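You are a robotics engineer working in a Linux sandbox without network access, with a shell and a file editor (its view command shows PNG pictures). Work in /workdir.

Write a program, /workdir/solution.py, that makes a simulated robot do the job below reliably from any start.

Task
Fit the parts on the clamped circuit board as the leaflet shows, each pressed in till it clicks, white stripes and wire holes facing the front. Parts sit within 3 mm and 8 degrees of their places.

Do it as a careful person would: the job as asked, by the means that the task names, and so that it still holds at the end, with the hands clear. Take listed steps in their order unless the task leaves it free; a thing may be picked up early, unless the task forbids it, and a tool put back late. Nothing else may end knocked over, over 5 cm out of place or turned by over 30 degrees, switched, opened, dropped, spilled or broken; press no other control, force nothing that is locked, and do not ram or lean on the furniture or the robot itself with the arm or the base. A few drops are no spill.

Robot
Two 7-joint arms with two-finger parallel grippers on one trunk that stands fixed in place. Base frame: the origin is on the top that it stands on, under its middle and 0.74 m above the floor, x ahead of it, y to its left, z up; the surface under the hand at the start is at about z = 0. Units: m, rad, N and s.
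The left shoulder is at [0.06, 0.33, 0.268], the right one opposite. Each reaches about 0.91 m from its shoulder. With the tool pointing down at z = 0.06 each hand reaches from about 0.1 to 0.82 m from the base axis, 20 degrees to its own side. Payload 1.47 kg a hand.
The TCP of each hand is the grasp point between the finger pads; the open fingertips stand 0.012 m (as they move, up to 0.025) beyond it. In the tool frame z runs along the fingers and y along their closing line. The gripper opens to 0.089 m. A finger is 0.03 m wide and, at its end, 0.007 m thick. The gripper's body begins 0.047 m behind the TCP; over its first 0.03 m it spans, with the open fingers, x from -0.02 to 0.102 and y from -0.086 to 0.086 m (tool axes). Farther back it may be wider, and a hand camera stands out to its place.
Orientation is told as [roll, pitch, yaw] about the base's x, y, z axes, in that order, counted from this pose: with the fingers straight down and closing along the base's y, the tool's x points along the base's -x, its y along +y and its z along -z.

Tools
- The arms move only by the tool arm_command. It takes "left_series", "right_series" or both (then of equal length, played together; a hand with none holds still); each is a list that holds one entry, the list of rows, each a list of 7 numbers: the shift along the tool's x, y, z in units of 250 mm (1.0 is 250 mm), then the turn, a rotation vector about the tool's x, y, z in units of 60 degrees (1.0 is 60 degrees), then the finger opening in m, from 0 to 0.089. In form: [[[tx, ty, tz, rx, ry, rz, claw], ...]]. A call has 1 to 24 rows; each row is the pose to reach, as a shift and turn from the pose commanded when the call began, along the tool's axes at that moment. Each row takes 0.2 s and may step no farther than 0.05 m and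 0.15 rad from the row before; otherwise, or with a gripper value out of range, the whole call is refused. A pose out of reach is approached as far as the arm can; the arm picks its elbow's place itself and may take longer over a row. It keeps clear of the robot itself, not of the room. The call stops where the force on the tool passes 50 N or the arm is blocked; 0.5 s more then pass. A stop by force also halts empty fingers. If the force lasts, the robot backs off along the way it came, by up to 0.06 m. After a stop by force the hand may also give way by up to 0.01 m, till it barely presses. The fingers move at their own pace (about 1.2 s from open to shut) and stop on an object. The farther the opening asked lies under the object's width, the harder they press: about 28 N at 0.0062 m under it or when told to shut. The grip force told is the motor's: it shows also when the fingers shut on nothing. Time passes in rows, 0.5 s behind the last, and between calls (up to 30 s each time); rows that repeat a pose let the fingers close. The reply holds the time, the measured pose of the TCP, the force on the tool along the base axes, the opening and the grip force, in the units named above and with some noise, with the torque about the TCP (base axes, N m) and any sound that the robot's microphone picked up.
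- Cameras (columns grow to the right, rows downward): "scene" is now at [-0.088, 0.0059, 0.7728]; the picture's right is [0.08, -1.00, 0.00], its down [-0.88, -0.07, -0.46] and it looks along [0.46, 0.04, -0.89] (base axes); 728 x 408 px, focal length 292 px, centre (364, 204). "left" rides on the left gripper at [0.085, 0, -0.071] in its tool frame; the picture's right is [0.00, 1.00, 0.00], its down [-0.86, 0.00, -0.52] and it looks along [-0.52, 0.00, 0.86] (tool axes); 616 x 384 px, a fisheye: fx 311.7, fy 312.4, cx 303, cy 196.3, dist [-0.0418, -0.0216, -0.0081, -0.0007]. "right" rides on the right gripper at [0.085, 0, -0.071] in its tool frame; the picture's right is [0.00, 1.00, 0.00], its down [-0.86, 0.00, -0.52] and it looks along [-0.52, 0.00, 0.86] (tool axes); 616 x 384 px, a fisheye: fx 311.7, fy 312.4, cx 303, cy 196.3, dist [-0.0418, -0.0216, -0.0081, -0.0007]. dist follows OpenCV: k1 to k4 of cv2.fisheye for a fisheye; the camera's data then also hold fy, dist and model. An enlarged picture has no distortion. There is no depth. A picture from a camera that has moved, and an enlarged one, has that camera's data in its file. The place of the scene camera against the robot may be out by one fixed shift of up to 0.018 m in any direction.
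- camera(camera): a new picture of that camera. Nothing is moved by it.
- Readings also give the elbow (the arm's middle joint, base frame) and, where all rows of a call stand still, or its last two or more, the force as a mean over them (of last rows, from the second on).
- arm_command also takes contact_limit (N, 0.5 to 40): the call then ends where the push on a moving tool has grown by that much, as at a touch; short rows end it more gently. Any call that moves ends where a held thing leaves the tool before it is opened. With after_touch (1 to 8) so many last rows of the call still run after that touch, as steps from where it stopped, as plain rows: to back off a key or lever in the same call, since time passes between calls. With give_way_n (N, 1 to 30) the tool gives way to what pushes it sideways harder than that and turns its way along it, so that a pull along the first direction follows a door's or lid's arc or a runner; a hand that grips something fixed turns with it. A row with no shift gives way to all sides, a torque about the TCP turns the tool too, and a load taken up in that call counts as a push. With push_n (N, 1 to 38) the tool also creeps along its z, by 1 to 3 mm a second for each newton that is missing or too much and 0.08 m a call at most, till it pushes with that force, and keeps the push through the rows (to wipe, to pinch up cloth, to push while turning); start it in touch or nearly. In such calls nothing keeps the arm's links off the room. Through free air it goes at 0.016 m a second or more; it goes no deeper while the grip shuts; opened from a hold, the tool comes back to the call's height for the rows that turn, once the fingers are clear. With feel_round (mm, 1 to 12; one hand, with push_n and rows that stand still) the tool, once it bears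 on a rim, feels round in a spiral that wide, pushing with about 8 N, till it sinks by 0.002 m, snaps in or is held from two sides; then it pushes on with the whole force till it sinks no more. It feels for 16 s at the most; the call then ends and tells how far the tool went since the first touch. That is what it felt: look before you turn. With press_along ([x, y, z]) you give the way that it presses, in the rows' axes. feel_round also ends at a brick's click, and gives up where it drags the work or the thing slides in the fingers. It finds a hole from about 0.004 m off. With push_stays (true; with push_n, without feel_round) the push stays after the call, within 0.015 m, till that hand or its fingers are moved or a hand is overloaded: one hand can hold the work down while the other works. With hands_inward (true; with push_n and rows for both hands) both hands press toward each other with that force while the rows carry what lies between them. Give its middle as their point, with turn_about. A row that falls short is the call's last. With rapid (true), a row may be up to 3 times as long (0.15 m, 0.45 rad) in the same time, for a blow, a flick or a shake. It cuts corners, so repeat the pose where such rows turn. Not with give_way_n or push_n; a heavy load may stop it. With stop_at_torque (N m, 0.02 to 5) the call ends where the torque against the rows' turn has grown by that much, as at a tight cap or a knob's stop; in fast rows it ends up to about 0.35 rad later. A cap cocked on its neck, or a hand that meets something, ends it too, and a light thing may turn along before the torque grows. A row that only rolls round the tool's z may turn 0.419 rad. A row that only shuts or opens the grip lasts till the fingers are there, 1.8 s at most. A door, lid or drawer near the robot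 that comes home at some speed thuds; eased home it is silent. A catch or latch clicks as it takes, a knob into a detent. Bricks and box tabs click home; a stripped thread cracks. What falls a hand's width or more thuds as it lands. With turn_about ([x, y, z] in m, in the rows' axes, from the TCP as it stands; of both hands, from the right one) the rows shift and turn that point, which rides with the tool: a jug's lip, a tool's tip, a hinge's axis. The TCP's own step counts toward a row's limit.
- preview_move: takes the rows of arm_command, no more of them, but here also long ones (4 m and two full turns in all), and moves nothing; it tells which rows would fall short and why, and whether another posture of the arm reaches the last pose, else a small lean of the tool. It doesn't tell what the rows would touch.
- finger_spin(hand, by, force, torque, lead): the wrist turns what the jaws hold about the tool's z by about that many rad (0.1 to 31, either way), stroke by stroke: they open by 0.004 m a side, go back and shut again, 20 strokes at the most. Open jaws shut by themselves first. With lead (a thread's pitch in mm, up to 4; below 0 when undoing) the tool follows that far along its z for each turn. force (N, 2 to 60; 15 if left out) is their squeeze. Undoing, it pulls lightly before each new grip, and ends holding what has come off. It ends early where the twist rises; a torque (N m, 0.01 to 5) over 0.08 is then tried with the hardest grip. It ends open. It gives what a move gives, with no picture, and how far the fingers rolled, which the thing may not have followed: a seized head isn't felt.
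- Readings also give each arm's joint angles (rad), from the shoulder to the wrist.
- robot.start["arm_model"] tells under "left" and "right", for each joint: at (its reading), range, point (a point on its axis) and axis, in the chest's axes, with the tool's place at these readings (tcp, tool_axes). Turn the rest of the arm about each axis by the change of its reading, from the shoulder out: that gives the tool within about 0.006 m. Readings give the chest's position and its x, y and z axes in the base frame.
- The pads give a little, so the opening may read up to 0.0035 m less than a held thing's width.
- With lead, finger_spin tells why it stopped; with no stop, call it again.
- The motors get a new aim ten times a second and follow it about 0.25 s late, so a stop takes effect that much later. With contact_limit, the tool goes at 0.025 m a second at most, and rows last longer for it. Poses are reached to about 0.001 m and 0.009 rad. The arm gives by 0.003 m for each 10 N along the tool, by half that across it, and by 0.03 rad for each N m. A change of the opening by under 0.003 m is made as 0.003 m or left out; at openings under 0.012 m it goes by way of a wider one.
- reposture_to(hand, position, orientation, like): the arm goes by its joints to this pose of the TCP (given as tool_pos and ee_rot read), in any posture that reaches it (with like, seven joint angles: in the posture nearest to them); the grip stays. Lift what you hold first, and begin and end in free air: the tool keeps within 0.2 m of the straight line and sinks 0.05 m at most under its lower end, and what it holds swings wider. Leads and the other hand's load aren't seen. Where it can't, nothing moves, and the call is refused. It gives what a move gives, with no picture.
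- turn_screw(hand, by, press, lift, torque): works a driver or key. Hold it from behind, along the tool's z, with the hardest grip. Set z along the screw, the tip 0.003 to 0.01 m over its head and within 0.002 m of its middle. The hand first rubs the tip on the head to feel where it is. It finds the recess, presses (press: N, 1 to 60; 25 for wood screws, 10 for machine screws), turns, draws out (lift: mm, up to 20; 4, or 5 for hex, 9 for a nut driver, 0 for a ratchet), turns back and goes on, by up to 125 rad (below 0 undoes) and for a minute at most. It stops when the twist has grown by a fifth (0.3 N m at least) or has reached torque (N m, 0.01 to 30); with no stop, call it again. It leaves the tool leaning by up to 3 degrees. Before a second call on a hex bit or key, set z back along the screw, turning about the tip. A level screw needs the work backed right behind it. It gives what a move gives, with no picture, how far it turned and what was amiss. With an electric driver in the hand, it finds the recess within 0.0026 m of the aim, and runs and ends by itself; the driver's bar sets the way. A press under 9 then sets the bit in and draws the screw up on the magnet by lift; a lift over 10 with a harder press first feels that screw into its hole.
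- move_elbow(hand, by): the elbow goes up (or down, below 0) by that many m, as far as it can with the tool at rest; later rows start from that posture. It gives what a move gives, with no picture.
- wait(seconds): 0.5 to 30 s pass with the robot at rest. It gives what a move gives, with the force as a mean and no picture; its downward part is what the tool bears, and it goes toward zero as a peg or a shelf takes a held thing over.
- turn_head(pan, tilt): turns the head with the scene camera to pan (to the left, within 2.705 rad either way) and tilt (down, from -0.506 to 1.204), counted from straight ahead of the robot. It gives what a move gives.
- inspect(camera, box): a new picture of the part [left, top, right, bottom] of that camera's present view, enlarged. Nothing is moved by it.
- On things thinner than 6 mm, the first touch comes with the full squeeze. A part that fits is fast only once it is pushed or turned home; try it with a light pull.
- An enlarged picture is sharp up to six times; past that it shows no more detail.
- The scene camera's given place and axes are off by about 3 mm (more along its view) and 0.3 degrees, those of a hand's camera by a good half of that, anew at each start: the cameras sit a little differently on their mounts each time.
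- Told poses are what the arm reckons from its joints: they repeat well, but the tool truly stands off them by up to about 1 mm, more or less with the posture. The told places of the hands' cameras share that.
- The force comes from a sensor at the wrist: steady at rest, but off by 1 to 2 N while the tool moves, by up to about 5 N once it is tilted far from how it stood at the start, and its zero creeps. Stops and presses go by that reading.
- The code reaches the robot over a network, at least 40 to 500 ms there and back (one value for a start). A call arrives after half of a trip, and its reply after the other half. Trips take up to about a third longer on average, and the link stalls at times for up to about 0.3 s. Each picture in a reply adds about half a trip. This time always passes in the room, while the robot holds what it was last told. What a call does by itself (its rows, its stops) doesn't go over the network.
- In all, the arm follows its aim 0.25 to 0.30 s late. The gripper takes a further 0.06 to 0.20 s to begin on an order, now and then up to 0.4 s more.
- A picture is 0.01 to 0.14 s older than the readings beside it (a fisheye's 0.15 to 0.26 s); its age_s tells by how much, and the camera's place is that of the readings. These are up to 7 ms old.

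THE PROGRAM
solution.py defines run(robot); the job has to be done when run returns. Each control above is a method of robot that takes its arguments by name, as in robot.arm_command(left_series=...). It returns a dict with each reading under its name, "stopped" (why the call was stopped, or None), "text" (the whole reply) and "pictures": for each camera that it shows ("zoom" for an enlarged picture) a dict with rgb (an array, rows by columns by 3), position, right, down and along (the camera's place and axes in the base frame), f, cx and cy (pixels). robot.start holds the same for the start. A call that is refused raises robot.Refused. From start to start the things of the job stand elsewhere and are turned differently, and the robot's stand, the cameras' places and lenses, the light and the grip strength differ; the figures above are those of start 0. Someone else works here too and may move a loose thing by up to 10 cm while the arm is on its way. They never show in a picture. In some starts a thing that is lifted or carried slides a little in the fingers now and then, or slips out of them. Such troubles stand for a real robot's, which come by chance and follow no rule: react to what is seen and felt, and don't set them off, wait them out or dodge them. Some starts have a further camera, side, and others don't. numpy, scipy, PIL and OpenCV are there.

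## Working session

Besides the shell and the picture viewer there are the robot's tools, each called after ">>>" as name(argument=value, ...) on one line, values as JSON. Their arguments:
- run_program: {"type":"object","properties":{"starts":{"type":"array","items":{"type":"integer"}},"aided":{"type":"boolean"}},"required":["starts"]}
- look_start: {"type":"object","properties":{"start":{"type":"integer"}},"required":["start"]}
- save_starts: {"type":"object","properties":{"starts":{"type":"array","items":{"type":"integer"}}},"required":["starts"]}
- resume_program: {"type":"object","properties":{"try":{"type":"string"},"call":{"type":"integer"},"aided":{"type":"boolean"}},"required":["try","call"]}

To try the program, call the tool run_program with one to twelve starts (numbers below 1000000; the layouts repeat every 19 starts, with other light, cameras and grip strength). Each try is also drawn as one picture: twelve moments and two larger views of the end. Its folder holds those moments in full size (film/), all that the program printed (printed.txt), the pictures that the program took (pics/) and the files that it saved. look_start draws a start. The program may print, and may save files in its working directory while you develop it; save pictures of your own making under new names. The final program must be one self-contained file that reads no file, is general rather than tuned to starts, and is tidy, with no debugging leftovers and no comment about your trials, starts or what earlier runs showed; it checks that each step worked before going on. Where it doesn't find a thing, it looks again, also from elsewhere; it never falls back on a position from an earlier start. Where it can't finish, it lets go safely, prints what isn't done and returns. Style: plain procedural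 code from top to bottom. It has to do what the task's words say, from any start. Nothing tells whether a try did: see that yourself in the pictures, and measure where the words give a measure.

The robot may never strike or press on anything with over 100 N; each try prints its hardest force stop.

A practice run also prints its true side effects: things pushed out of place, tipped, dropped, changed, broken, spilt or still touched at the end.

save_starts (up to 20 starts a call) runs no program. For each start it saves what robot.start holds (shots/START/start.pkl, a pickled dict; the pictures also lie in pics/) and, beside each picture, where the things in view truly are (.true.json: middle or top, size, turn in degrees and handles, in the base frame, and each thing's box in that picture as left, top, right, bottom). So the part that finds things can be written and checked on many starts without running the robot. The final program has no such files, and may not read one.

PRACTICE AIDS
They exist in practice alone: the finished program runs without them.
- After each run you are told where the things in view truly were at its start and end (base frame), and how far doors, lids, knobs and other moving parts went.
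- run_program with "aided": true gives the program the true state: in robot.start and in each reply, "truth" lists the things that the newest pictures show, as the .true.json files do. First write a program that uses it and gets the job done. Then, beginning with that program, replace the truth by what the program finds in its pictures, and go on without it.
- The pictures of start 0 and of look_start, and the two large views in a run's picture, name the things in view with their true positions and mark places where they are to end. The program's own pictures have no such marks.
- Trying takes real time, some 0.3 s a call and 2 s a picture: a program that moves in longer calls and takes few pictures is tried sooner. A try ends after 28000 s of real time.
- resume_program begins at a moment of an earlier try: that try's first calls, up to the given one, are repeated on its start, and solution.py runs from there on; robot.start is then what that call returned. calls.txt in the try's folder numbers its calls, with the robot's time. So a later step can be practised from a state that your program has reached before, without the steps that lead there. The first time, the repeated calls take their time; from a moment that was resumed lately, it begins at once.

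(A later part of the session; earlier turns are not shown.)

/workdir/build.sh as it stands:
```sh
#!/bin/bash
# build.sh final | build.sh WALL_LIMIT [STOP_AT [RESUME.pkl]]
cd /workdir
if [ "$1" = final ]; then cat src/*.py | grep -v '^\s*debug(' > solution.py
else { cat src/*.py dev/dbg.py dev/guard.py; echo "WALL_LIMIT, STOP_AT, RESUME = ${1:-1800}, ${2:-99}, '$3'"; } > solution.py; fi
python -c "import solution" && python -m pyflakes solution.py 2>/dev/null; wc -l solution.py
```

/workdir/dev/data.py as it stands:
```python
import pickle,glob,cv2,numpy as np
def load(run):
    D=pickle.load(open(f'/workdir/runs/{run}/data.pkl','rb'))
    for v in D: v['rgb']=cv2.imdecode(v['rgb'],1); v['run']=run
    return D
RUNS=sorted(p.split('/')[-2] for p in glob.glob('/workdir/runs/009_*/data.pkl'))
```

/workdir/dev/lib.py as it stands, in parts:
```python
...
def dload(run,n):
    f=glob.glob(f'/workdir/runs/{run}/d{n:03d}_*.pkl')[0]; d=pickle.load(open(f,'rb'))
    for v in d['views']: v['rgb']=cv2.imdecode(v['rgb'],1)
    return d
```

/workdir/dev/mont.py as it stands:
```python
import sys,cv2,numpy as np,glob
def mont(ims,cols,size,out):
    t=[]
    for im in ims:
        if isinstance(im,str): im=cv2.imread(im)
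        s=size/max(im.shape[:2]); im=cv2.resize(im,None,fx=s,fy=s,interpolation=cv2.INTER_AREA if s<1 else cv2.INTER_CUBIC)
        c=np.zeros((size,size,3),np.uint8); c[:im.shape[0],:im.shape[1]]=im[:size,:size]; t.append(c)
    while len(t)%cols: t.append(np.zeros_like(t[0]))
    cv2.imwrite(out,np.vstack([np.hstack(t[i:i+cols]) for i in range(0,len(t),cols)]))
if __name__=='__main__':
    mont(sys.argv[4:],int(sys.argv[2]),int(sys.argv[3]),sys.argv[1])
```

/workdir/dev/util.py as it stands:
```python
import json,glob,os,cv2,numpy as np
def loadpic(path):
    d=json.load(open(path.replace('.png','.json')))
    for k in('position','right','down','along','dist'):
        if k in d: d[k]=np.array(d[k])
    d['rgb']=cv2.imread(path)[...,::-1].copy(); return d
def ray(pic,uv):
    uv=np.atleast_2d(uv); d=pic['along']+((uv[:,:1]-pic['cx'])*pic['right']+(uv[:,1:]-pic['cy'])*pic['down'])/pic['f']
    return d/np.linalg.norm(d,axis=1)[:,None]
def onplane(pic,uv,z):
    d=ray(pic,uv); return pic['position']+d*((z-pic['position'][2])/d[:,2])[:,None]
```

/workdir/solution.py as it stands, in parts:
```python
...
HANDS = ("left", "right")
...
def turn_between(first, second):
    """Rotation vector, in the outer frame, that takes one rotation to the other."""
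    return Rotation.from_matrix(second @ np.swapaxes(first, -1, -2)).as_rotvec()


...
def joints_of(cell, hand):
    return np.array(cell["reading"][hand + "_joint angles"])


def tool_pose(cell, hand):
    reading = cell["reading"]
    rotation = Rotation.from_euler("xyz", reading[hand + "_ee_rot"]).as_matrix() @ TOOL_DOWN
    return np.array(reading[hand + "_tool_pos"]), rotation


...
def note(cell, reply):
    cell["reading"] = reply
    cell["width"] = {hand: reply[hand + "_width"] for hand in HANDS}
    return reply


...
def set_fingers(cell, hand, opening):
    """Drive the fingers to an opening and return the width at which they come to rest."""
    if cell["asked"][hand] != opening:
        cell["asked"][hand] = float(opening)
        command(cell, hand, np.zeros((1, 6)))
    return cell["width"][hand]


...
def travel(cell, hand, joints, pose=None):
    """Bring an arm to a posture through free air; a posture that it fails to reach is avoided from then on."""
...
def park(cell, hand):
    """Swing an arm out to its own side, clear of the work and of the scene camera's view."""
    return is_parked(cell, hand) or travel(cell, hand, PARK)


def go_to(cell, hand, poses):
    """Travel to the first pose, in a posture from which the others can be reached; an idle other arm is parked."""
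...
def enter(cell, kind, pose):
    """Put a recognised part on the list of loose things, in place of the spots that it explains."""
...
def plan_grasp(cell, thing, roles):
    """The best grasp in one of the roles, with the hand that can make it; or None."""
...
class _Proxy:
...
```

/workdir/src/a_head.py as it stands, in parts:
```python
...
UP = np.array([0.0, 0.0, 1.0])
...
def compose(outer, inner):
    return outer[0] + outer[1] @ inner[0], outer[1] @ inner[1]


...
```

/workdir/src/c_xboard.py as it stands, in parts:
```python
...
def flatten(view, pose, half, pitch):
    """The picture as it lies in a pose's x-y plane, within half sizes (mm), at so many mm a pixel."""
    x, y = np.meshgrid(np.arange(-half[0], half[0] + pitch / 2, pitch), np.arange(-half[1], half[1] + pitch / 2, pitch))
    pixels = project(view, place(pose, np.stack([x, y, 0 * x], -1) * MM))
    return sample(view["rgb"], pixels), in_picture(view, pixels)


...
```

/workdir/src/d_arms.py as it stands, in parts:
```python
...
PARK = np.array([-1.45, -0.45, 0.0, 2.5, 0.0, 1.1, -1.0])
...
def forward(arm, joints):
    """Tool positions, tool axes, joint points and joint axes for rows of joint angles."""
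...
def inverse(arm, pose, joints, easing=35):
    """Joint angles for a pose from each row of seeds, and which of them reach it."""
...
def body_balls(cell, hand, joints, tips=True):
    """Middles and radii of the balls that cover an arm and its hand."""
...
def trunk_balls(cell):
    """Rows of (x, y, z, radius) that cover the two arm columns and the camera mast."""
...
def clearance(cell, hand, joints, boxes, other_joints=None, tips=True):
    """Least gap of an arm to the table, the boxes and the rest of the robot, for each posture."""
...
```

```bash
cd /workdir && export OMP_NUM_THREADS=1 && cat dev/lib.py && cat > dev/t1.py <<'EOF'
from lib import *
ims=[]
for s,d in ((42,'d021'),(43,'d028'),(47,'d026'),(38,'d020'),(39,'d024'),(40,'d024')):
    D=dload(f'/workdir/runs/031_start{s}/{d}_inhand.pkl'); v=D['views'][0]
    flat,_=flatten(v,compose(D['pose'],(UP*.02,np.eye(3))),(15,8),0.08)
    ims.append(np.vstack([cv2.resize(v['rgb'],(376,376)),flat[::-1]])[...,::-1])
cv2.imwrite('/workdir/pics/m.png',np.vstack([np.hstack(ims[:3]),np.hstack(ims[3:])]))
EOF
cd dev && python t1.py
```

```text
import sys,time,pickle,glob
sys.path.insert(0,'/workdir/dev')
for _f in sorted(glob.glob('/workdir/src/[a-y]*.py')): exec(compile(open(_f).read(),_f,'exec'))
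from data import *
from mont import mont
np.set_printoptions(precision=3,suppress=True,linewidth=200)
def debug(*a,**k): pass
def kind_of(t): return t['name'].replace('power ','')
def overlay(v,model,pose,crop=None,zoom=1,text=None,col=(0,255,0)):
    im=np.clip((v['rgb'][...,::-1]/255.)**0.8*255,0,255).astype(np.uint8)
    im=cv2.resize(im,None,fx=zoom,fy=zoom,interpolation=cv2.INTER_CUBIC)
    p,d,w=visible_edges(model,place(invert(pose),v['at']))
    for q in project(v,place(pose,p)): cv2.circle(im,tuple((((q+.5)*zoom-.5)*16).astype(int).tolist()),16,col,-1,cv2.LINE_AA,4)
    if crop:
        c=project(v,place(pose,model['middle']))*zoom; h=int(crop*MM*v['f']/np.linalg.norm(pose[0]-v['at'])*zoom)
        im=cv2.getRectSubPix(im,(2*h,2*h),(float(round(c[0])),float(round(c[1]))))
    if text: cv2.putText(im,text,(4,int(im.shape[0]*.09)),0,im.shape[0]/400,(0,255,255),max(1,im.shape[0]//200))
    return im
def groups(runs=None):
    G={}
    for r in runs or RUNS:
        for v in load(r):
            if v['tag']=='part': G.setdefault((r,v['truth']['name'],tuple(v['truth']['centre'])),[]).append(v)
    return list(G.values())
from util import loadpic
def picview(path):
    p=loadpic(path); v=as_view({'mount':{'x':np.zeros(3)}},'x',p); v['path']=path; return v
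def dload(run,n):
    f=glob.glob(f'/workdir/runs/{run}/d{n:03d}_*.pkl')[0]; d=pickle.load(open(f,'rb'))
    for v in d['views']: v['rgb']=cv2.imdecode(v['rgb'],1)
    return dTraceback (most recent call last):
  File "/workdir/dev/t1.py", line 4, in <module>
    D=dload(f'/workdir/runs/031_start{s}/{d}_inhand.pkl'); v=D['views'][0]
TypeError: dload() missing 1 required positional argument: 'n'
```

View /workdir/pics/m.png

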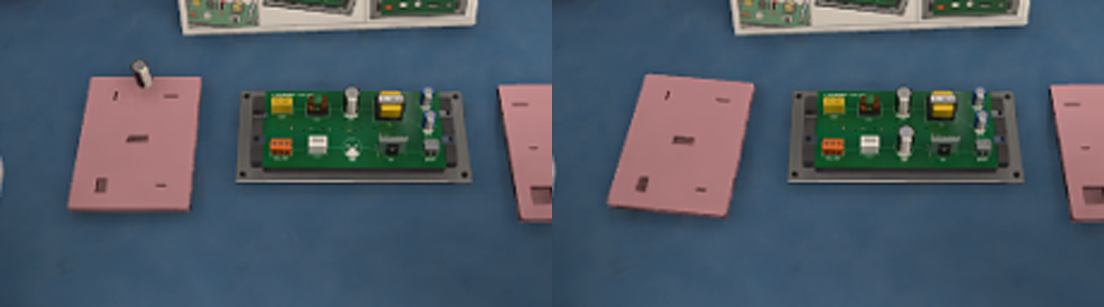

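```bash
cd /workdir/dev && export OMP_NUM_THREADS=1 && sed -i "s#dload(f'/workdir/runs/031_start{s}/{d}_inhand.pkl')#dload(f'031_start{s}',int(d[1:]))#" t1.py && python t1.py
```

```text
(no output)
```

View /workdir/pics/m.png

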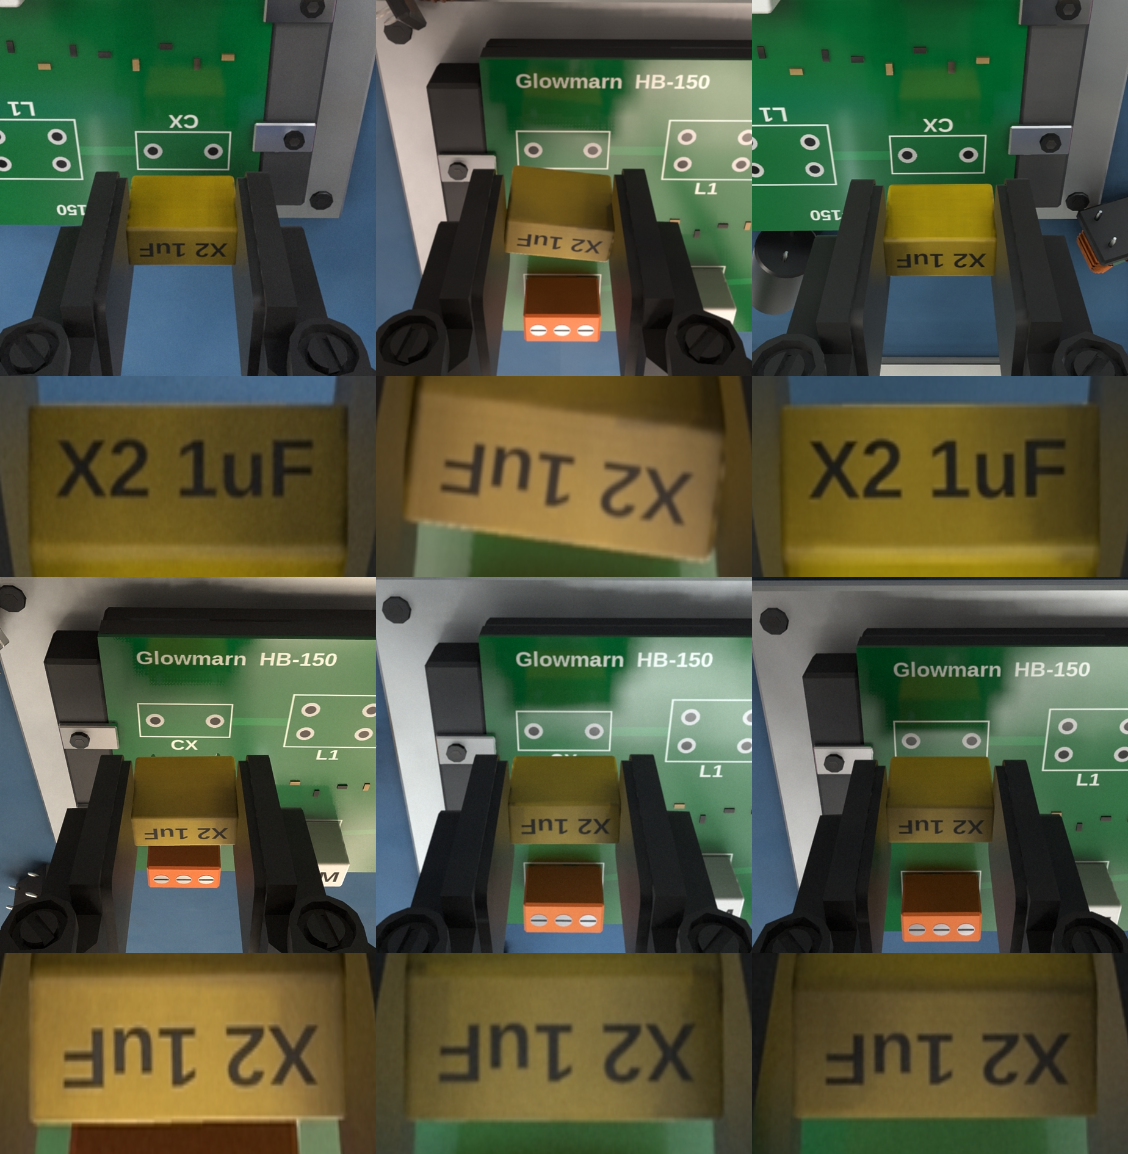

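```bash
cd /workdir && echo 47; ./lg 031_start47 | sed -n '/===== 9/,$p' | grep -v closing | cut -c1-170 | head -50; echo 41; ./lg 031_start41 | cut -c1-170 | head -60
```

```text
47
551 ===== 9 bulk capacitor t 912.6 wall 801
561 examine d060 bulk capacitor [0.078 0.226 0.012] -> bulk capacitor 98 [0.081 0.227 0.011] tilt 90
561 plan bulk capacitor {'merit': (2.299), 'tips': ([0.096, 0.228, 0.008]), 'width': (0.022), 'opening': (0.036), 'role': 'foot', 'hand': 'right', 'stuck': False}
568 last look d061 right 102.0 [-0.4 0.1 0. ] [0. 0. 0.1]
570 close in None [ 0. 0.3 -8. ]
580 examine d062 bulk capacitor [0.081 0.227 0.011] -> bulk capacitor 96 [0.081 0.227 0.011] tilt 91
580 plan bulk capacitor {'merit': (-0.201), 'tips': ([0.097, 0.228, 0.008]), 'width': (0.022), 'opening': (0.036), 'role': 'foot', 'hand': 'right', 'stuck': False}
587 last look d063 right 102.0 [-0.3 -0.1 -0. ] [0. 0.1 0.1]
589 close in None [-0.3 -0.1 -7.7]
599 examine d064 bulk capacitor [0.081 0.227 0.011] -> bulk capacitor 98 [0.081 0.227 0.011] tilt 90
599 plan bulk capacitor {'merit': (2.324), 'tips': ([0.078, 0.228, 0.009]), 'width': (0.022), 'opening': (0.036), 'role': 'anyhow', 'hand': 'right', 'stuck': False}
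606 last look d065 right 105.0 [-0.5 -0.3 -0. ] [0. 0.1 0. ]
608 close in None [ 0. -0.3 -23.6]
618 examine d066 bulk capacitor [0.081 0.227 0.011] -> bulk capacitor 101 [0.081 0.227 0.011] tilt 90
618 plan bulk capacitor {'merit': (-2.741), 'tips': ([0.096, 0.228, 0.008]), 'width': (0.022), 'opening': (0.036), 'role': 'foot', 'hand': 'right', 'stuck': False}
625 last look d067 right 102.0 [-0.3 -0.3 -0. ] [ 0. -0. 0.2]
627 close in None [-0.2 -1.4 -7.1]
637 examine d068 bulk capacitor [0.081 0.227 0.011] -> bulk capacitor 103 [0.081 0.227 0.01 ] tilt 90
637 plan bulk capacitor {'merit': (-5.296), 'tips': ([0.096, 0.228, 0.008]), 'width': (0.022), 'opening': (0.036), 'role': 'foot', 'hand': 'right', 'stuck': False}
644 last look d069 right 96.0 [-1.1 -0.1 0. ] [0. 0.1 0.2]
646 close in None [-0. 0.1 -7.2]
656 examine d070 bulk capacitor [0.081 0.227 0.01 ] -> bulk capacitor 102 [0.081 0.227 0.011] tilt 90
656 plan bulk capacitor {'merit': (1.438), 'tips': ([0.076, 0.227, 0.013]), 'width': (0.022), 'opening': (0.036), 'role': 'anyhow', 'hand': 'right', 'stuck': False}
663 last look d071 right 105.0 [-0.4 0.1 -0. ] [-0. -0. 0.1]
665 close in None [ -0. -0.4 -15.4]
675 examine d072 bulk capacitor [0.081 0.227 0.011] -> bulk capacitor 104 [0.081 0.228 0.01 ] tilt 90
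675 plan bulk capacitor {'merit': (-7.811), 'tips': ([0.096, 0.228, 0.008]), 'width': (0.022), 'opening': (0.036), 'role': 'foot', 'hand': 'right', 'stuck': False}
682 last look d073 right 101.0 [-1. -0.2 0. ] [0. 0. 0.2]
684 close in None [ 0.4 0. -7.3]
694 examine d074 bulk capacitor [0.081 0.228 0.01 ] -> bulk capacitor 98 [0.081 0.227 0.011] tilt 91
694 plan bulk capacitor {'merit': (-10.256), 'tips': ([0.096, 0.228, 0.008]), 'width': (0.022), 'opening': (0.036), 'role': 'foot', 'hand': 'right', 'stuck': False}
701 last look d075 right 99.0 [-0.7 -0.3 0. ] [0. 0.1 0.2]
703 close in None [ 0.6 -0.2 -8.1]
713 examine d076 bulk capacitor [0.081 0.227 0.011] -> bulk capacitor 94 [0.081 0.227 0.011] tilt 91
713 plan bulk capacitor {'merit': (1.447), 'tips': ([0.076, 0.228, 0.013]), 'width': (0.022), 'opening': (0.036), 'role': 'anyhow', 'hand': 'right', 'stuck': False}
720 last look d077 right 52.0 [-1.2 0.3 0. ] [0. 0.1 0.2]
722 close in None [ -0.1 0.5 -17.8]
732 examine d078 bulk capacitor [0.081 0.227 0.011] -> bulk capacitor 93 [0.081 0.227 0.011] tilt 91
732 plan bulk capacitor {'merit': (-12.606), 'tips': ([0.097, 0.228, 0.008]), 'width': (0.022), 'opening': (0.036), 'role': 'foot', 'hand': 'right', 'stuck': False}
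739 last look d079 right 98.0 [-0.6 -0.2 -0. ] [0. 0.1 0.1]
741 close in None [-0.1 -0.5 -8. ]
41
31 board [ 0.28 -0.051 0.023] 26
31 map d001 
31 cell {'left': ([-0.2, -0.6, -0.4]), 'right': ([-1. , 0.5, 0.8])} [-10.282 -15.515 -0. ] [([ 0.52 , -0.001, 0.128])]
31 ===== 0 mains terminal t 44.7 wall 65
37 examine d002 mains terminal [0.164 0.018 0.012] -> mains terminal 82 [0.162 0.021 0.006] tilt 92
37 plan mains terminal {'merit': (2.302), 'tips': ([0.158, 0.035, 0.002]), 'width': (0.026), 'opening': (0.040), 'role': 'foot', 'hand': 'right', 'stuck': False}
41 last look d003 right 90.0 [ 0.1 -0.3 0. ] [-0. -0. -0.2]
43 close in None [ 0.1 0.1 -0.4]
44 grip right mains terminal 0.026 0.025 28.1
45 load [[-0.1 0.2 -0.1 ]
 [-0.02 -0.01 0. ]]
52 slipped 69 68
52 in hand d004 right 69.0 [0. 0.1 0.2] [-0. -1. 0.]
52 taking [-42.854 0. 20.822] 0.026 68.0
54 close in None [-0. 0.6 0.3]
55 grip left mains terminal 0.026 0.025 27.6
60 swing left [0.245 0.041 0.121] [ 1.005 -0.264 0.003 2.654 -0.022 0.742 -2.118] 93.5 stopped (left hand): the held thing left the tool; the commanded pose is now the me
60 no way left [0.459 0.188 0.105 2.477 0.845 1.363 1.588] [ 1.005 -0.264 0.003 2.654 -0.022 0.742 -2.118]
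60 LOST left mains terminal [0.185 0.047 0.101]
87 map d005 
93 examine d006 mains terminal [ 0.082 -0.002 0.012] -> None -99
93 examine NOVIEW mains terminal [0.522 0.455 0.012] -> None -99
102 examine d007 mains terminal [0.28 0.086 0.017] -> None -99
108 examine d008 mains terminal [ 0.28 -0.188 0.017] -> None -99
134 map d009 
134 examine NOVIEW mains terminal [0.522 0.474 0.012] -> None -99
134 examine NOVIEW mains terminal [0.524 0.519 0.012] -> None -99
141 examine d010 mains terminal [0.525 0.546 0.012] -> mains terminal 16 [0.547 0.541 0.016] tilt 136
141 examine NOVIEW mains terminal [ 0.532 -0.545 0.012] -> None -99
148 examine d011 mains terminal [0.415 0.282 0.012] -> ring choke 67 [0.416 0.283 0.009] tilt 99
148 examine NOVIEW mains terminal [0.52 0.43 0.012] -> None -99
155 examine d012 mains terminal [ 0.319 -0.461 0.012] -> None -99
161 examine d013 mains terminal [0.28 0.033 0.035] -> None -99
167 examine d014 mains terminal [ 0.28 -0.051 0.035] -> None -99
173 examine d015 mains terminal [ 0.28 -0.135 0.035] -> None -99
196 map d016 
202 examine d017 mains terminal [ 0.084 -0.002 0.012] -> None -99
227 map d018 
235 examine d019 mains terminal [0.533 0.422 0.012] -> mains terminal 20 [0.534 0.432 0.026] tilt 100
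235 examine NOVIEW mains terminal [0.525 0.5 0.012] -> None -99
235 examine NOVIEW mains terminal [0.564 0.409 0.012] -> None -99
235 examine NOVIEW mains terminal [0.523 0.457 0.012] -> None -99
235 examine NOVIEW mains terminal [0.635 0.405 0.012] -> None -99
241 examine d020 mains terminal [0.527 0.537 0.012] -> mains terminal 17 [0.547 0.515 0.026] tilt 130
248 examine d021 mains terminal [0.28 0.086 0.017] -> None -99
254 examine d022 mains terminal [ 0.28 -0.188 0.017] -> None -99
```

```bash
cd /workdir && ./lg 031_start49 | sed -n '/===== 3/,$p' | grep -v "closing\|^ \[" | cut -c1-150 | head -90
```

```text
202 ===== 3 film capacitor t 332.0 wall 327
211 examine d019 film capacitor [ 0.278 -0.365 0.012] -> film capacitor 55 [ 0.28 -0.37 0.025] tilt 179
211 plan film capacitor {'merit': (2.190), 'tips': ([ 0.264, -0.356, 0.018]), 'width': (0.012), 'opening': (0.026), 'role': 'anyhow', 'hand': 'right',
215 last look d020 right 49.0 [-1.3 0.9 0. ] [ 0. -0. 0.]
217 close in None [ 0.4 -0.4 -0. ]
218 grip right film capacitor 0.012 0.012 27.7
219 load [[-0.7 0.6 -1.9 ]
222 put down right [ 0.234 -0.546 0.029]
231 examine d021 film capacitor [ 0.22 -0.56 0.012] -> film capacitor 64 [ 0.211 -0.569 0.019] tilt 10
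231 plan film capacitor {'merit': (2.986), 'tips': ([ 0.212, -0.569, 0.02 ]), 'width': (0.012), 'opening': (0.026), 'role': 'top', 'hand': 'right', 's
235 last look d022 right 61.0 [-0.8 -0.9 0. ] [ 0. 0. -0.1]
237 close in None [-0.1 0.1 0.5]
238 grip right film capacitor 0.012 0.012 27.9
239 load [[ 0.4 1. -1.5 ]
243 slipped 33 35
243 rolled 33 30
243 in hand d023 right 33.0 [0.2 0.1 0.1] [ 0.1 0. -0. ]
243 aim 1 [-0.379 -0.243 0. ]
249 put down right [ 0.219 -0.02 0.033]
278 map d024 
284 examine d025 film capacitor [ 0.215 -0.02 0.012] -> film capacitor 81 [ 0.212 -0.02 0.012] tilt 90
284 plan film capacitor {'merit': (3.241), 'tips': ([ 0.197, -0.02 , 0.002]), 'width': (0.012), 'opening': (0.026), 'role': 'foot', 'hand': 'right', '
288 last look d026 right 77.0 [0.6 0.3 0. ] [ 0. -0. -0.]
290 close in None [ 0. 0. -0.5]
291 grip right film capacitor 0.012 0.012 28.3
292 load [[ 0. 0.1 -0.1 ]
299 slipped 43 43
299 in hand d027 right 43.0 [ 0.2 -0. 0.2] [-0. 0.3 0. ]
299 taking [-42.918 0. 15.161] 0.012 164.0
301 close in None [ 0. -0.4 0.8]
302 grip left film capacitor 0.012 0.012 28.2
311 slipped 30 38
311 rolled 30 35
311 in hand d028 left 30.0 [0.6 0.1 0.8] [-0. 0.2 0.1]
311 aim 1 [-1.039 -0.308 0. ]
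317 put down left [ 0.219 -0.08 0.035]
346 map d029 
352 examine d030 film capacitor [ 0.24 -0.08 0.012] -> film capacitor 68 [ 0.231 -0.079 0.012] tilt 90
352 plan film capacitor {'merit': (3.124), 'tips': ([ 0.246, -0.079, 0.001]), 'width': (0.012), 'opening': (0.026), 'role': 'foot', 'hand': 'left', 's
359 last look d031 left 74.0 [-2.5 -0. 0. ] [0. 0. 0.1]
361 close in None [-0.2 -0.2 -0. ]
362 grip left film capacitor 0.012 0.012 28.2
363 load [[-0.4 0.3 -0.4 ]
370 slipped 43 43
370 in hand d032 left 43.0 [-0.3 -0. -0.4] [-0.1 -0.1 0. ]
370 taking [-42.919 0. 14.008] 0.012 176.0
372 close in None [ 0.1 -0.2 0.2]
373 grip right film capacitor 0.012 0.012 28.2
382 slipped 36 41
382 rolled 36 34
382 in hand d033 right 36.0 [-0.4 0.1 0.1] [0. 1. 0.]
382 aim 1 [-0.567 -0.321 0. ]
388 put down right [ 0.199 -0.08 0.035]
416 map d034 
422 examine d035 film capacitor [ 0.194 -0.081 0.012] -> film capacitor 79 [ 0.192 -0.08 0.013] tilt 90
422 plan film capacitor {'merit': (3.136), 'tips': ([ 0.177, -0.08 , 0.002]), 'width': (0.012), 'opening': (0.026), 'role': 'foot', 'hand': 'left', 's
429 last look d036 left 72.0 [-0.1 0.1 0. ] [ 0. -0. 0.1]
431 close in None [0.2 0.1 0.1]
432 grip left film capacitor 0.012 0.012 28.0
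433 load [[-0.3 0.4 0.3 ]
440 slipped 7 42
440 in hand d037 left 42.0 [2. 0.1 2.1] [0. 0.2 0. ]
440 taking [-42.918 0. 15.807] 0.012 136.0
442 close in None [0.6 0. 0.4]
443 grip right film capacitor 0.012 0.012 28.0
452 slipped 34 37
452 rolled 34 38
452 in hand d038 right 34.0 [-0.4 0.1 0. ] [-0. 0.4 0. ]
452 aim 1 [-0.502 -0.135 0. ]
458 put down right [ 0.36 -0.4 0.037]
486 map d039 
492 examine d040 film capacitor [ 0.36 -0.38 0.012] -> film capacitor 81 [ 0.361 -0.392 0.013] tilt 90
492 plan film capacitor {'merit': (2.768), 'tips': ([ 0.361, -0.375, 0.005]), 'width': (0.012), 'opening': (0.026), 'role': 'foot', 'hand': 'right', '
496 last look d041 right 79.0 [-0. -0.1 -0. ] [-0. 0. -0.1]
498 close in None [ 1.1 0.7 -0.4]
500 grip right film capacitor 0.012 0.012 28.0
501 load [[-0.1 -0.1 -0.1 ]
509 slipped 45 44
509 in hand d042 right 45.0 [ 0.1 -0.2 0.3] [-0.1 -0.1 0. ]
509 taking [-42.919 0. 11.621] 0.012 160.0
511 close in None [ 0.2 -0. 0.2]
512 grip left film capacitor 0.012 0.012 27.9
521 slipped 38 39
521 rolled 38 35
521 in hand d043 left 38.0 [-0. -0. 0.1] [-0. -0. 0.]
521 aim 2 [-0.967 -0.865 0. ]
527 put down left [ 0.241 -0.02 0.033]
556 map d044 
562 examine d045 film capacitor [ 0.22 -0.02 0.012] -> film capacitor 72 [ 0.229 -0.02 0.012] tilt 90
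562 plan film capacitor {'merit': (3.256), 'tips': ([ 0.214, -0.02 , 0.002]), 'width': (0.012), 'opening': (0.026), 'role': 'foot', 'hand': 'right', '
```

View /workdir/runs/031_start49/film.png

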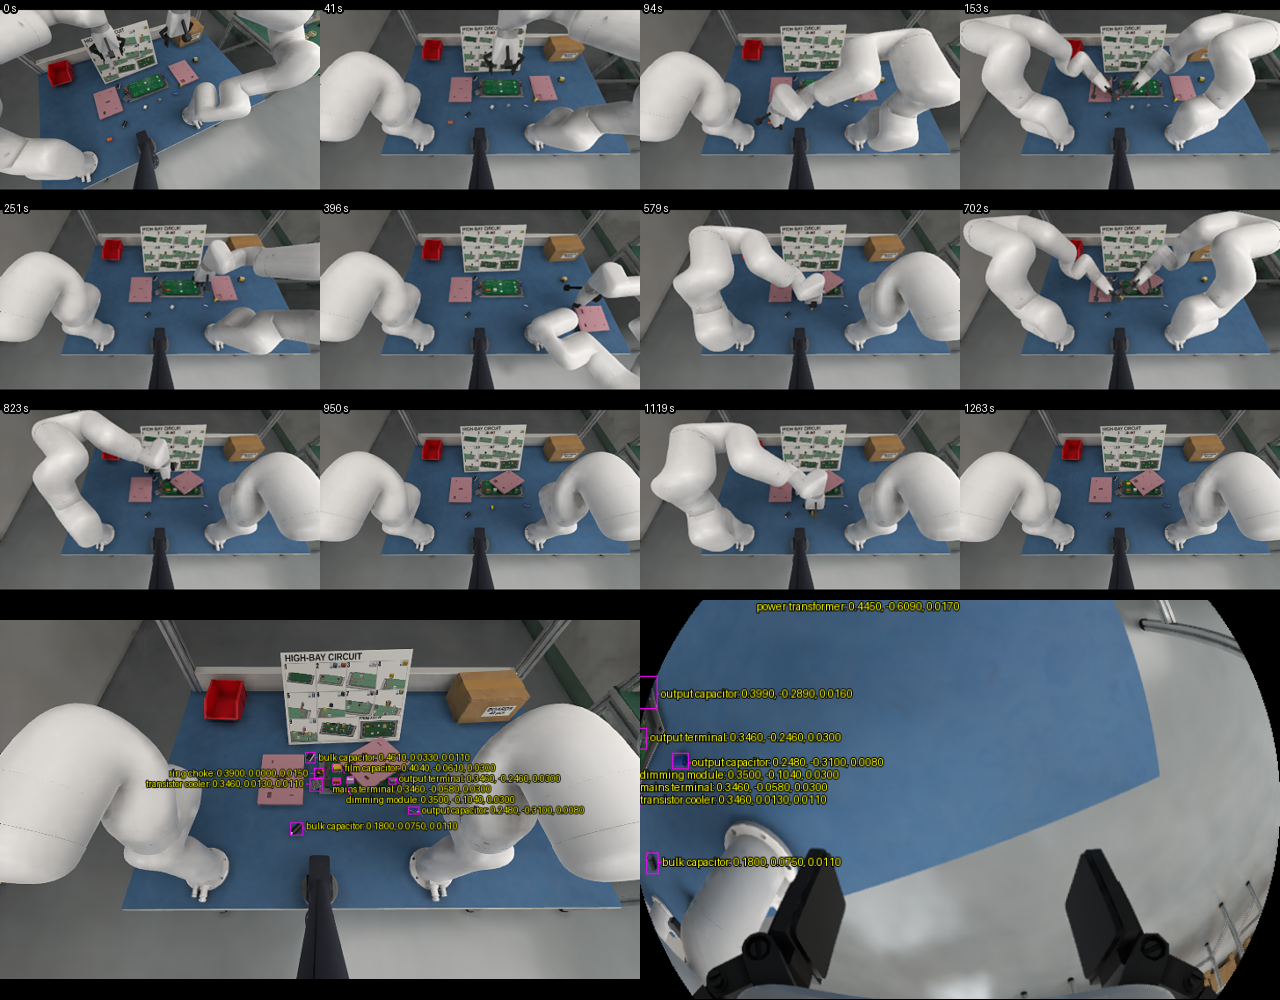

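```bash
cd /workdir && sed -n '217,222p;243,249p;311,316p' runs/031_start49/trace.txt | cut -c1-260; python dev/mont.py pics/m.png 3 400 runs/031_start49/d019*.jpg runs/031_start49/d020*.jpg runs/031_start49/d023*.jpg runs/031_start49/d028*.jpg runs/031_start41/d006*.jpg runs/031_start47/d061*.jpg; cat dev/mont.py
```

```text
217 w347 t359.7 arm_command r8x[-0.4, -0.9, 35.1, -0.3, -0.2, -0.3, 26.0] contact_limit=5 | r p[270.3, -361.4, 41.4] F[-0.2, 0.1, -0.4] w25.6 g0.0 
218 w348 t360.9 arm_command r1x[0.0, 0.0, 0.0, 0.0, 0.0, 0.0, 0.0] | r p[270.4, -361.3, 41.3] F[-0.1, 0.3, -0.2] w12.0 g27.7 
219 w350 t362.7 arm_command r5x[-22.6, 0.3, -55.6, 0.0, 0.0, 0.0, 0.0] | r p[269.7, -361.3, 101.9] F[-0.9, 0.6, -2.0] w12.0 g28.0 
220 w353 t366.4 reposture_to | r p[234.0, -546.1, 79.1] F[-0.2, -0.2, -1.8] w12.4 g27.7 
221 w354 t367.4 arm_command r1x[-26.9, 0.3, 27.2, -0.3, 0.2, -0.1, 0.0] | r p[232.9, -546.7, 40.6] F[0.0, 0.0, -1.3] w12.4 g28.1 
222 w356 t369.3 arm_command r5x[-11.0, -0.3, 9.8, 0.3, -0.2, -0.0, 0.0] contact_limit=4 | r p[233.5, -545.9, 28.1] F[-0.3, 0.3, 0.5] w12.4 g27.9 STOP stopped in row 5 (right hand): the force on the tool changed by as much as was asked; the commanded pose now l
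243 w385 tNone inspect camera=right 
244 w387 t402.9 arm_command r3x[-0.9, -1.7, 14.4, -0.4, -0.3, 0.0, 0.0] contact_limit=5 | r p[410.6, -58.3, 79.9] F[-0.2, -1.1, 4.6] w12.0 g28.5 STOP stopped in row 1 (right hand): the force on the tool changed by as much as was asked; the commanded pose now l
245 w388 t404.4 arm_command r4x[-0.2, -0.0, -40.0, 0.0, 0.0, 0.0, 0.0] | r p[409.8, -58.5, 118.5] F[0.1, -0.1, -0.2] w12.0 g28.1 
246 w391 t406.4 reposture_to | r p[315.9, -47.1, 150.6] F[-0.3, -0.1, -0.4] w12.0 g28.1 
247 w392 t408.3 reposture_to | r p[218.4, -20.2, 82.7] F[-0.4, 0.2, -0.3] w12.0 g27.9 
248 w393 t409.1 arm_command r1x[-27.0, -0.0, 26.2, 0.1, 0.2, 0.1, 0.0] | r p[218.7, -20.5, 44.6] F[-0.4, 0.2, -0.7] w12.0 g27.7 
249 w394 t410.8 arm_command r5x[-10.3, 0.4, 10.2, -0.2, -0.2, -0.0, 0.0] contact_limit=4 | r p[218.4, -19.8, 31.6] F[-1.2, 0.7, 1.5] w12.0 g28.0 
311 w469 tNone inspect camera=left 
312 w472 t503.0 arm_command l4x[0.3, -3.5, 17.0, 0.3, 0.1, -0.3, 0.0] contact_limit=5 | l p[412.0, -60.2, 83.7] F[0.7, -0.6, 6.8] w12.0 g27.9 STOP stopped in row 3 (left hand): the force on the tool changed by as much as was asked; the commanded pose now li
313 w473 t504.4 arm_command l4x[-0.6, 0.5, -40.0, 0.0, 0.0, 0.0, 0.0] | l p[410.4, -58.9, 119.1] F[0.1, -0.1, -0.4] w12.0 g27.9 
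314 w475 t506.1 reposture_to | l p[306.8, -60.9, 151.7] F[0.1, -1.4, 0.3] w12.0 g27.4 
315 w476 t507.6 reposture_to | l p[219.5, -80.3, 84.3] F[-2.0, -1.8, 1.1] w12.0 g27.9 
316 w477 t508.5 arm_command l1x[-27.1, -0.4, 26.1, 0.1, -0.1, 0.0, 0.0] | l p[218.9, -79.9, 47.3] F[-1.9, -1.5, 1.3] w12.0 g28.1 
import sys,cv2,numpy as np,glob
def mont(ims,cols,size,out):
    t=[]
    for im in ims:
        if isinstance(im,str): im=cv2.imread(im)
        s=size/max(im.shape[:2]); im=cv2.resize(im,None,fx=s,fy=s,interpolation=cv2.INTER_AREA if s<1 else cv2.INTER_CUBIC)
        c=np.zeros((size,size,3),np.uint8); c[:im.shape[0],:im.shape[1]]=im[:size,:size]; t.append(c)
    while len(t)%cols: t.append(np.zeros_like(t[0]))
    cv2.imwrite(out,np.vstack([np.hstack(t[i:i+cols]) for i in range(0,len(t),cols)]))
if __name__=='__main__':
    mont(sys.argv[4:],int(sys.argv[2]),int(sys.argv[3]),sys.argv[1])
```

View /workdir/pics/m.png

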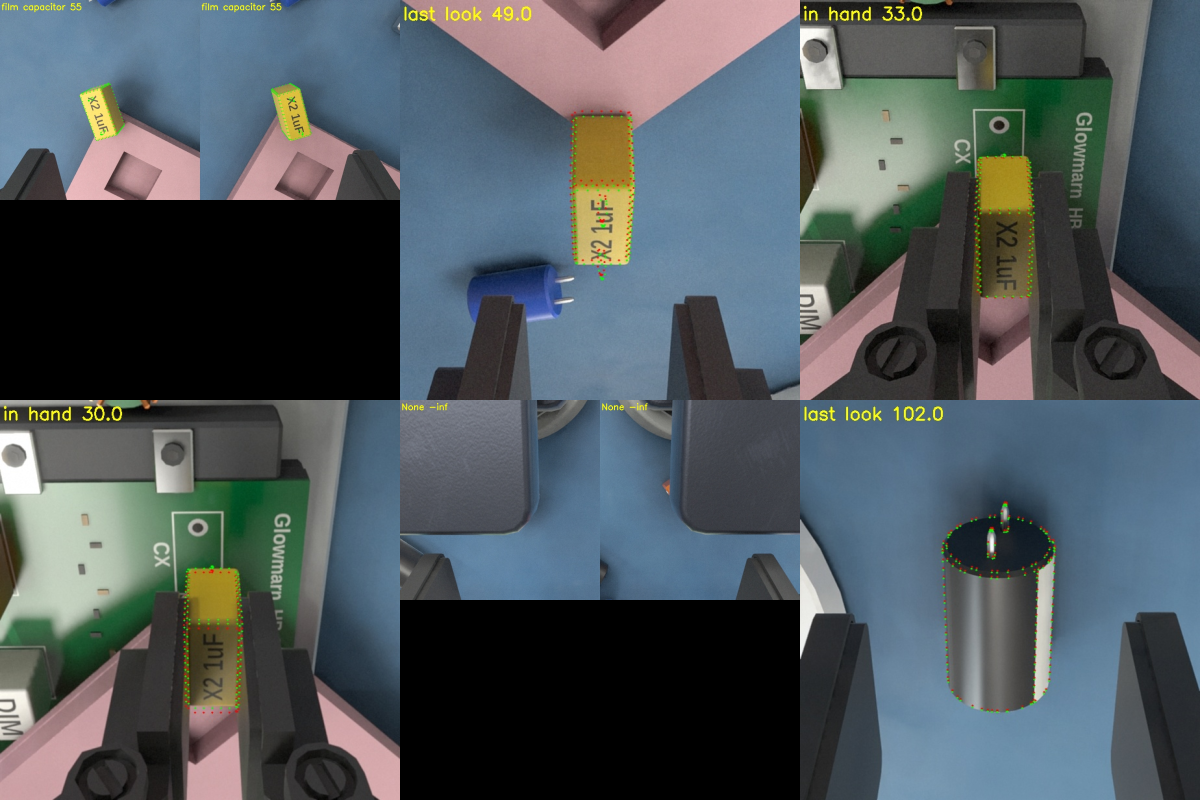

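```bash
cd /workdir && grep -h -A1 " load " runs/031_*/log.txt | grep -v '^--' | paste - - | sed 's/\[//g; s/\]//g' | awk '{print $5, sqrt($6*$6+$7*$7)}' | sort -n | awk '{printf "%s/%.2f ", $1,$2}' | cut -c1-500; echo
cat > dev/exp.py <<'EOF'

def run(robot):
    robot = _Proxy(robot, 400)
    import pickle
    cell = pickle.load(open('/workdir/runs/031_start47/cell9.pkl', 'rb')); cell['robot'] = robot; note(cell, robot.start)
    cell['asked'] = dict(cell['width']); cell["failed"] = {hand: [] for hand in HANDS}
    d = pickle.load(open('/workdir/runs/031_start47/d060_examine.pkl', 'rb'))
    thing = enter(cell, d['kind'], d['pose'])
    park(cell, 'left'); park(cell, 'right')
    plan = plan_grasp(cell, thing, ("top", "foot"))
    hand = plan['hand']; set_fingers(cell, hand, plan['opening']); print(go_to(cell, hand, plan['way']), joints_of(cell, hand), plan['tool'])
    def prev(goal, tag):
        p, R = tool_pose(cell, hand)
        row = np.concatenate([R.T @ (goal[0] - p) / .25, R.T @ turn_between(R, goal[1]) / (np.pi / 3)])
        rows = [(row * k / 9).tolist() + [plan['opening']] for k in range(1, 10)]
        r = robot.preview_move(right_series=[rows]); print(tag, r['text'][:700], [k for k in r])
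    prev(plan['tool'], 'park')
    robot.camera(camera='scene')
    for q in ([-2.4, -0.45, 0, 2.5, 0, 1.1, -1], [-0.6, -0.45, 0, 2.5, 0, 1.1, -1], [-1.45, 0.1, 0, 2.0, 0, 1.1, -1]):
        print(travel(cell, 'left', np.array(q)), joints_of(cell, 'left')); prev(plan['tool'], q)
EOF
./build.sh 400 && cat dev/exp.py >> solution.py
```

```text
-1.9/0.17 -1.5/0.11 -1.1/0.02 -1.1/0.13 -0.9/0.05 -0.8/0.03 -0.8/0.06 -0.7/0.01 -0.7/0.01 -0.7/0.03 -0.7/0.05 -0.7/0.06 -0.6/0.01 -0.6/0.04 -0.6/0.10 -0.5/0.03 -0.5/0.04 -0.5/0.05 -0.5/0.06 -0.5/0.07 -0.5/0.07 -0.5/0.08 -0.4/0.01 -0.4/0.02 -0.4/0.02 -0.4/0.03 -0.4/0.03 -0.4/0.04 -0.4/0.04 -0.4/0.07 -0.3/0.00 -0.3/0.02 -0.3/0.03 -0.3/0.03 -0.3/0.04 -0.3/0.05 -0.3/0.09 -0.2/0.01 -0.2/0.01 -0.2/0.03 -0.2/0.03 -0.2/0.03 -0.2/0.03 -0.2/0.03 -0.2/0.03 -0.2/0.04 -0.2/0.04 -0.2/0.04 -0.2/0.05 -0.2/0.05 

2002 solution.py
```

>>> run_program(starts=[47], aided=true)

```text
start 47: the program ran to its end; ended at 23 s after 18 calls; force stops 0; side effects: none; picture: runs/032_start47/film.png
truly, at the start (base frame, m): mains terminal middle [0.386, 0.36, 0.007], turned 147.0 degrees; film capacitor middle [0.264, -0.084, 0.006], turned 112.0 degrees; ring choke middle [0.453, 0.107, 0.013], turned 97.0 degrees; dimming module middle [0.486, -0.153, 0.008], turned 120.0 degrees; bulk capacitor middle [0.081, 0.227, 0.011], turned -2.0 degrees; bulk capacitor middle [0.464, -0.015, 0.016], turned -19.0 degrees; power transformer middle [0.566, -0.425, 0.017], turned -71.0 degrees; transistor cooler middle [0.568, 0.264, 0.008], turned -117.0 degrees; output capacitor middle [0.391, -0.417, 0.008], turned -176.0 degrees; output capacitor middle [0.5, -0.11, 0.008], turned -169.0 degrees; output terminal middle [0.528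, -0.261, 0.007], turned -63.0 degrees; right kitting block middle [0.37, -0.33, 0.006], turned -90.0 degrees; left kitting block middle [0.37, 0.23, 0.006], turned -90.0 degrees; leaflet middle [0.638, 0.005, 0.133], turned -91.0 degrees
truly, at the end (base frame, m): mains terminal middle [0.386, 0.36, 0.007], turned 147.0 degrees; film capacitor middle [0.264, -0.084, 0.006], turned 112.0 degrees; ring choke middle [0.453, 0.107, 0.013], turned 97.0 degrees; dimming module middle [0.486, -0.153, 0.008], turned 120.0 degrees; bulk capacitor middle [0.081, 0.227, 0.011], turned -2.0 degrees; bulk capacitor middle [0.464, -0.015, 0.016], turned -19.0 degrees; power transformer middle [0.566, -0.425, 0.017], turned -71.0 degrees; transistor cooler middle [0.568, 0.264, 0.008], turned -117.0 degrees; output capacitor middle [0.391, -0.417, 0.008], turned -176.0 degrees; output capacitor middle [0.5, -0.11, 0.008], turned -169.0 degrees; output terminal middle [0.528, -0.261, 0.007], turned -63.0 degrees; left kitting block middle [0.37, 0.23, 0.006], turned -90.0 degrees
True [ 1.497  0.321  0.009  2.206 -0.016  0.353  1.553] (array([0.096, 0.221, 0.032]), array([[ 0.999, -0.03 ,  0.015],
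       [-0.033, -0.965,  0.258],
       [ 0.006, -0.259, -0.966]]))
park right hand would fall short: row 9 (row 9: the arm would meet the robot's body; short by 0.007 m and 0.0 rad; no clear posture reaches the last pose from here; it does with the tool turned by [0.262, 0.0, 0.0] rad about the base axes) ['stopped', 'text', 'right hand would fall short', 'truth', 'pictures']
True [-2.323 -0.445 -0.073  2.494 -0.033  1.105 -0.974]
[-2.4, -0.45, 0, 2.5, 0, 1.1, -1] right hand would fall short: row 8, 9 (row 8: the arm would meet the robot's body; short by 0.003 m and 0.0 rad; no clear posture reaches the last pose from here; it does with the tool turned by [0.262, 0.0, 0.0] rad about the base axes) ['stopped', 'text', 'right hand would fall short', 'truth', 'pictures']
False [-1.025 -0.456 -0.024  2.505 -0.014  1.096 -0.993]
[-0.6, -0.45, 0, 2.5, 0, 1.1, -1] right hand would fall short: row 8, 9 (row 8: the arm would meet the robot's body; short by 0.003 m and 0.0 rad; no clear posture reaches the last pose from here; it does with the tool turned by [0.262, 0.0, 0.0] rad about the base axes) ['stopped', 'text', 'right hand would fall short', 'truth', 'pictures']
True [-1.307  0.099 -0.145  2.     0.016  1.103 -1.014]
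[-1.45, 0.1, 0, 2.0, 0, 1.1, -1] right hand would fall short: row 9 (row 9: the arm would meet the robot's body; short by 0.007 m and 0.0 rad; no clear posture reaches the last pose from here; it does with the tool turned by [0.262, 0.0, 0.0] rad about the base axes) ['stopped', 'text', 'right hand would fall short', 'truth', 'pictures']
```

```bash
cd /workdir/dev && export OMP_NUM_THREADS=1 && cat > t1.py <<'EOF'
from lib import *
cell = pickle.load(open('/workdir/runs/031_start47/cell9.pkl', 'rb')); cell["failed"] = {hand: [] for hand in HANDS}
cell['width']['right']=.036
arm=cell['arm']['right']; q=np.array([1.497,0.321,0.009,2.206,-0.016,0.353,1.553])
p,R,_,_=forward(arm,q); q=inverse(arm,(p[0]+R[0][:,2]*.038,R[0]),q,easing=0)[0]
m,r=body_balls(cell,'right',q,False); o,ro=body_balls(cell,'left',PARK); t=trunk_balls(cell)
O=np.vstack([o[0],t[:,:3]]); RO=np.concatenate([ro,t[:,3]])
d=np.linalg.norm(m[0][:,None]-O,axis=-1)-r[:,None]-RO
for k in np.argsort(d.ravel())[:14]:
    i,j=np.unravel_index(k,d.shape); print(i,m[0,i],r[i],'|',j if j<len(ro) else f'trunk',O[j],RO[j],round(d[i,j],3))
print(forward(arm,q)[2][0]); print(forward(cell['arm']['left'],PARK)[2][0])
print(clearance(cell,'right',q,[],PARK,False))
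EOF
python t1.py; ls ../runs/032_start47/pics; grep -h "close in None" ../runs/0*/log.txt | awk '{gsub(/[\[\]]/,""); if ($NF<-3) print}' | wc -l;  grep -c "refused\|no path\|no way" ../runs/031*/log.txt
```

```text
0 [ 0.06  -0.33   0.268] 0.11 | trunk [ 0.06 -0.33  0.23] 0.058 -0.13
0 [ 0.06  -0.33   0.268] 0.11 | trunk [ 0.06 -0.33  0.19] 0.058 -0.09
0 [ 0.06  -0.33   0.268] 0.11 | trunk [ 0.06 -0.33  0.15] 0.058 -0.05
0 [ 0.06  -0.33   0.268] 0.11 | trunk [ 0.06 -0.33  0.11] 0.058 -0.01
1 [ 0.063 -0.287  0.361] 0.085 | trunk [ 0.06 -0.33  0.23] 0.058 -0.005
6 [0.084 0.034 0.309] 0.07 | trunk [-0.038  0.     0.3  ] 0.05 0.007
13 [0.091 0.162 0.252] 0.052 | 0 [0.06  0.33  0.268] 0.11 0.01
22 [0.096 0.253 0.101] 0.016 | trunk [0.06 0.33 0.11] 0.058 0.012
12 [0.092 0.174 0.208] 0.047 | 0 [0.06  0.33  0.268] 0.11 0.013
6 [0.084 0.034 0.309] 0.07 | trunk [-0.041  0.     0.35 ] 0.05 0.016
5 [ 0.08  -0.027  0.372] 0.06 | trunk [-0.041  0.     0.35 ] 0.05 0.016
22 [0.096 0.253 0.101] 0.016 | trunk [0.06 0.33 0.07] 0.058 0.017
6 [0.084 0.034 0.309] 0.07 | trunk [-0.035  0.     0.25 ] 0.05 0.017
14 [0.09  0.151 0.295] 0.05 | 1 [0.054 0.286 0.36 ] 0.085 0.019
[[ 0.06  -0.33   0.268]
 [ 0.06  -0.33   0.268]
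 [ 0.069 -0.207  0.534]
 [ 0.072 -0.16   0.512]
 [ 0.087  0.082  0.258]
 [ 0.087  0.082  0.258]
 [ 0.093  0.181  0.184]]
[[0.06  0.33  0.268]
 [0.06  0.33  0.268]
 [0.044 0.204 0.532]
 [0.05  0.251 0.555]
 [0.091 0.588 0.466]
 [0.091 0.588 0.466]
 [0.1   0.662 0.368]]
[0.01]
000_left.json
000_left.png
000_right.json
000_right.png
000_scene.json
000_scene.png
010_scene.json
010_scene.png
15
../runs/031_start38/log.txt:9
../runs/031_start39/log.txt:10
../runs/031_start40/log.txt:4
../runs/031_start41/log.txt:1
../runs/031_start42/log.txt:0
../runs/031_start43/log.txt:2
../runs/031_start47/log.txt:0
../runs/031_start49/log.txt:8
```

```bash
cd /workdir && grep -h REFUSED runs/031*/trace.txt runs/032*/trace.txt | cut -c1-260 | sort | uniq -c | head; python dev/mont.py pics/m.png 1 900 $(ls runs/032_start47/pics/*scene*.png | tail -1)
```

```text
      1 103 reposture_to REFUSED it found no way there; nothing moved
      1 104 reposture_to REFUSED it found no way there; nothing moved
      1 106 reposture_to REFUSED it found no way there; nothing moved
      1 11 reposture_to REFUSED it found no way there; nothing moved
      1 120 reposture_to REFUSED it found no way there; nothing moved
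      1 122 reposture_to REFUSED it found no way there; nothing moved
      1 124 reposture_to REFUSED it found no way there; nothing moved
      1 13 reposture_to REFUSED it found no way there; nothing moved
      1 148 reposture_to REFUSED it found no way there; nothing moved
      1 15 reposture_to REFUSED it found no way there; nothing moved
```

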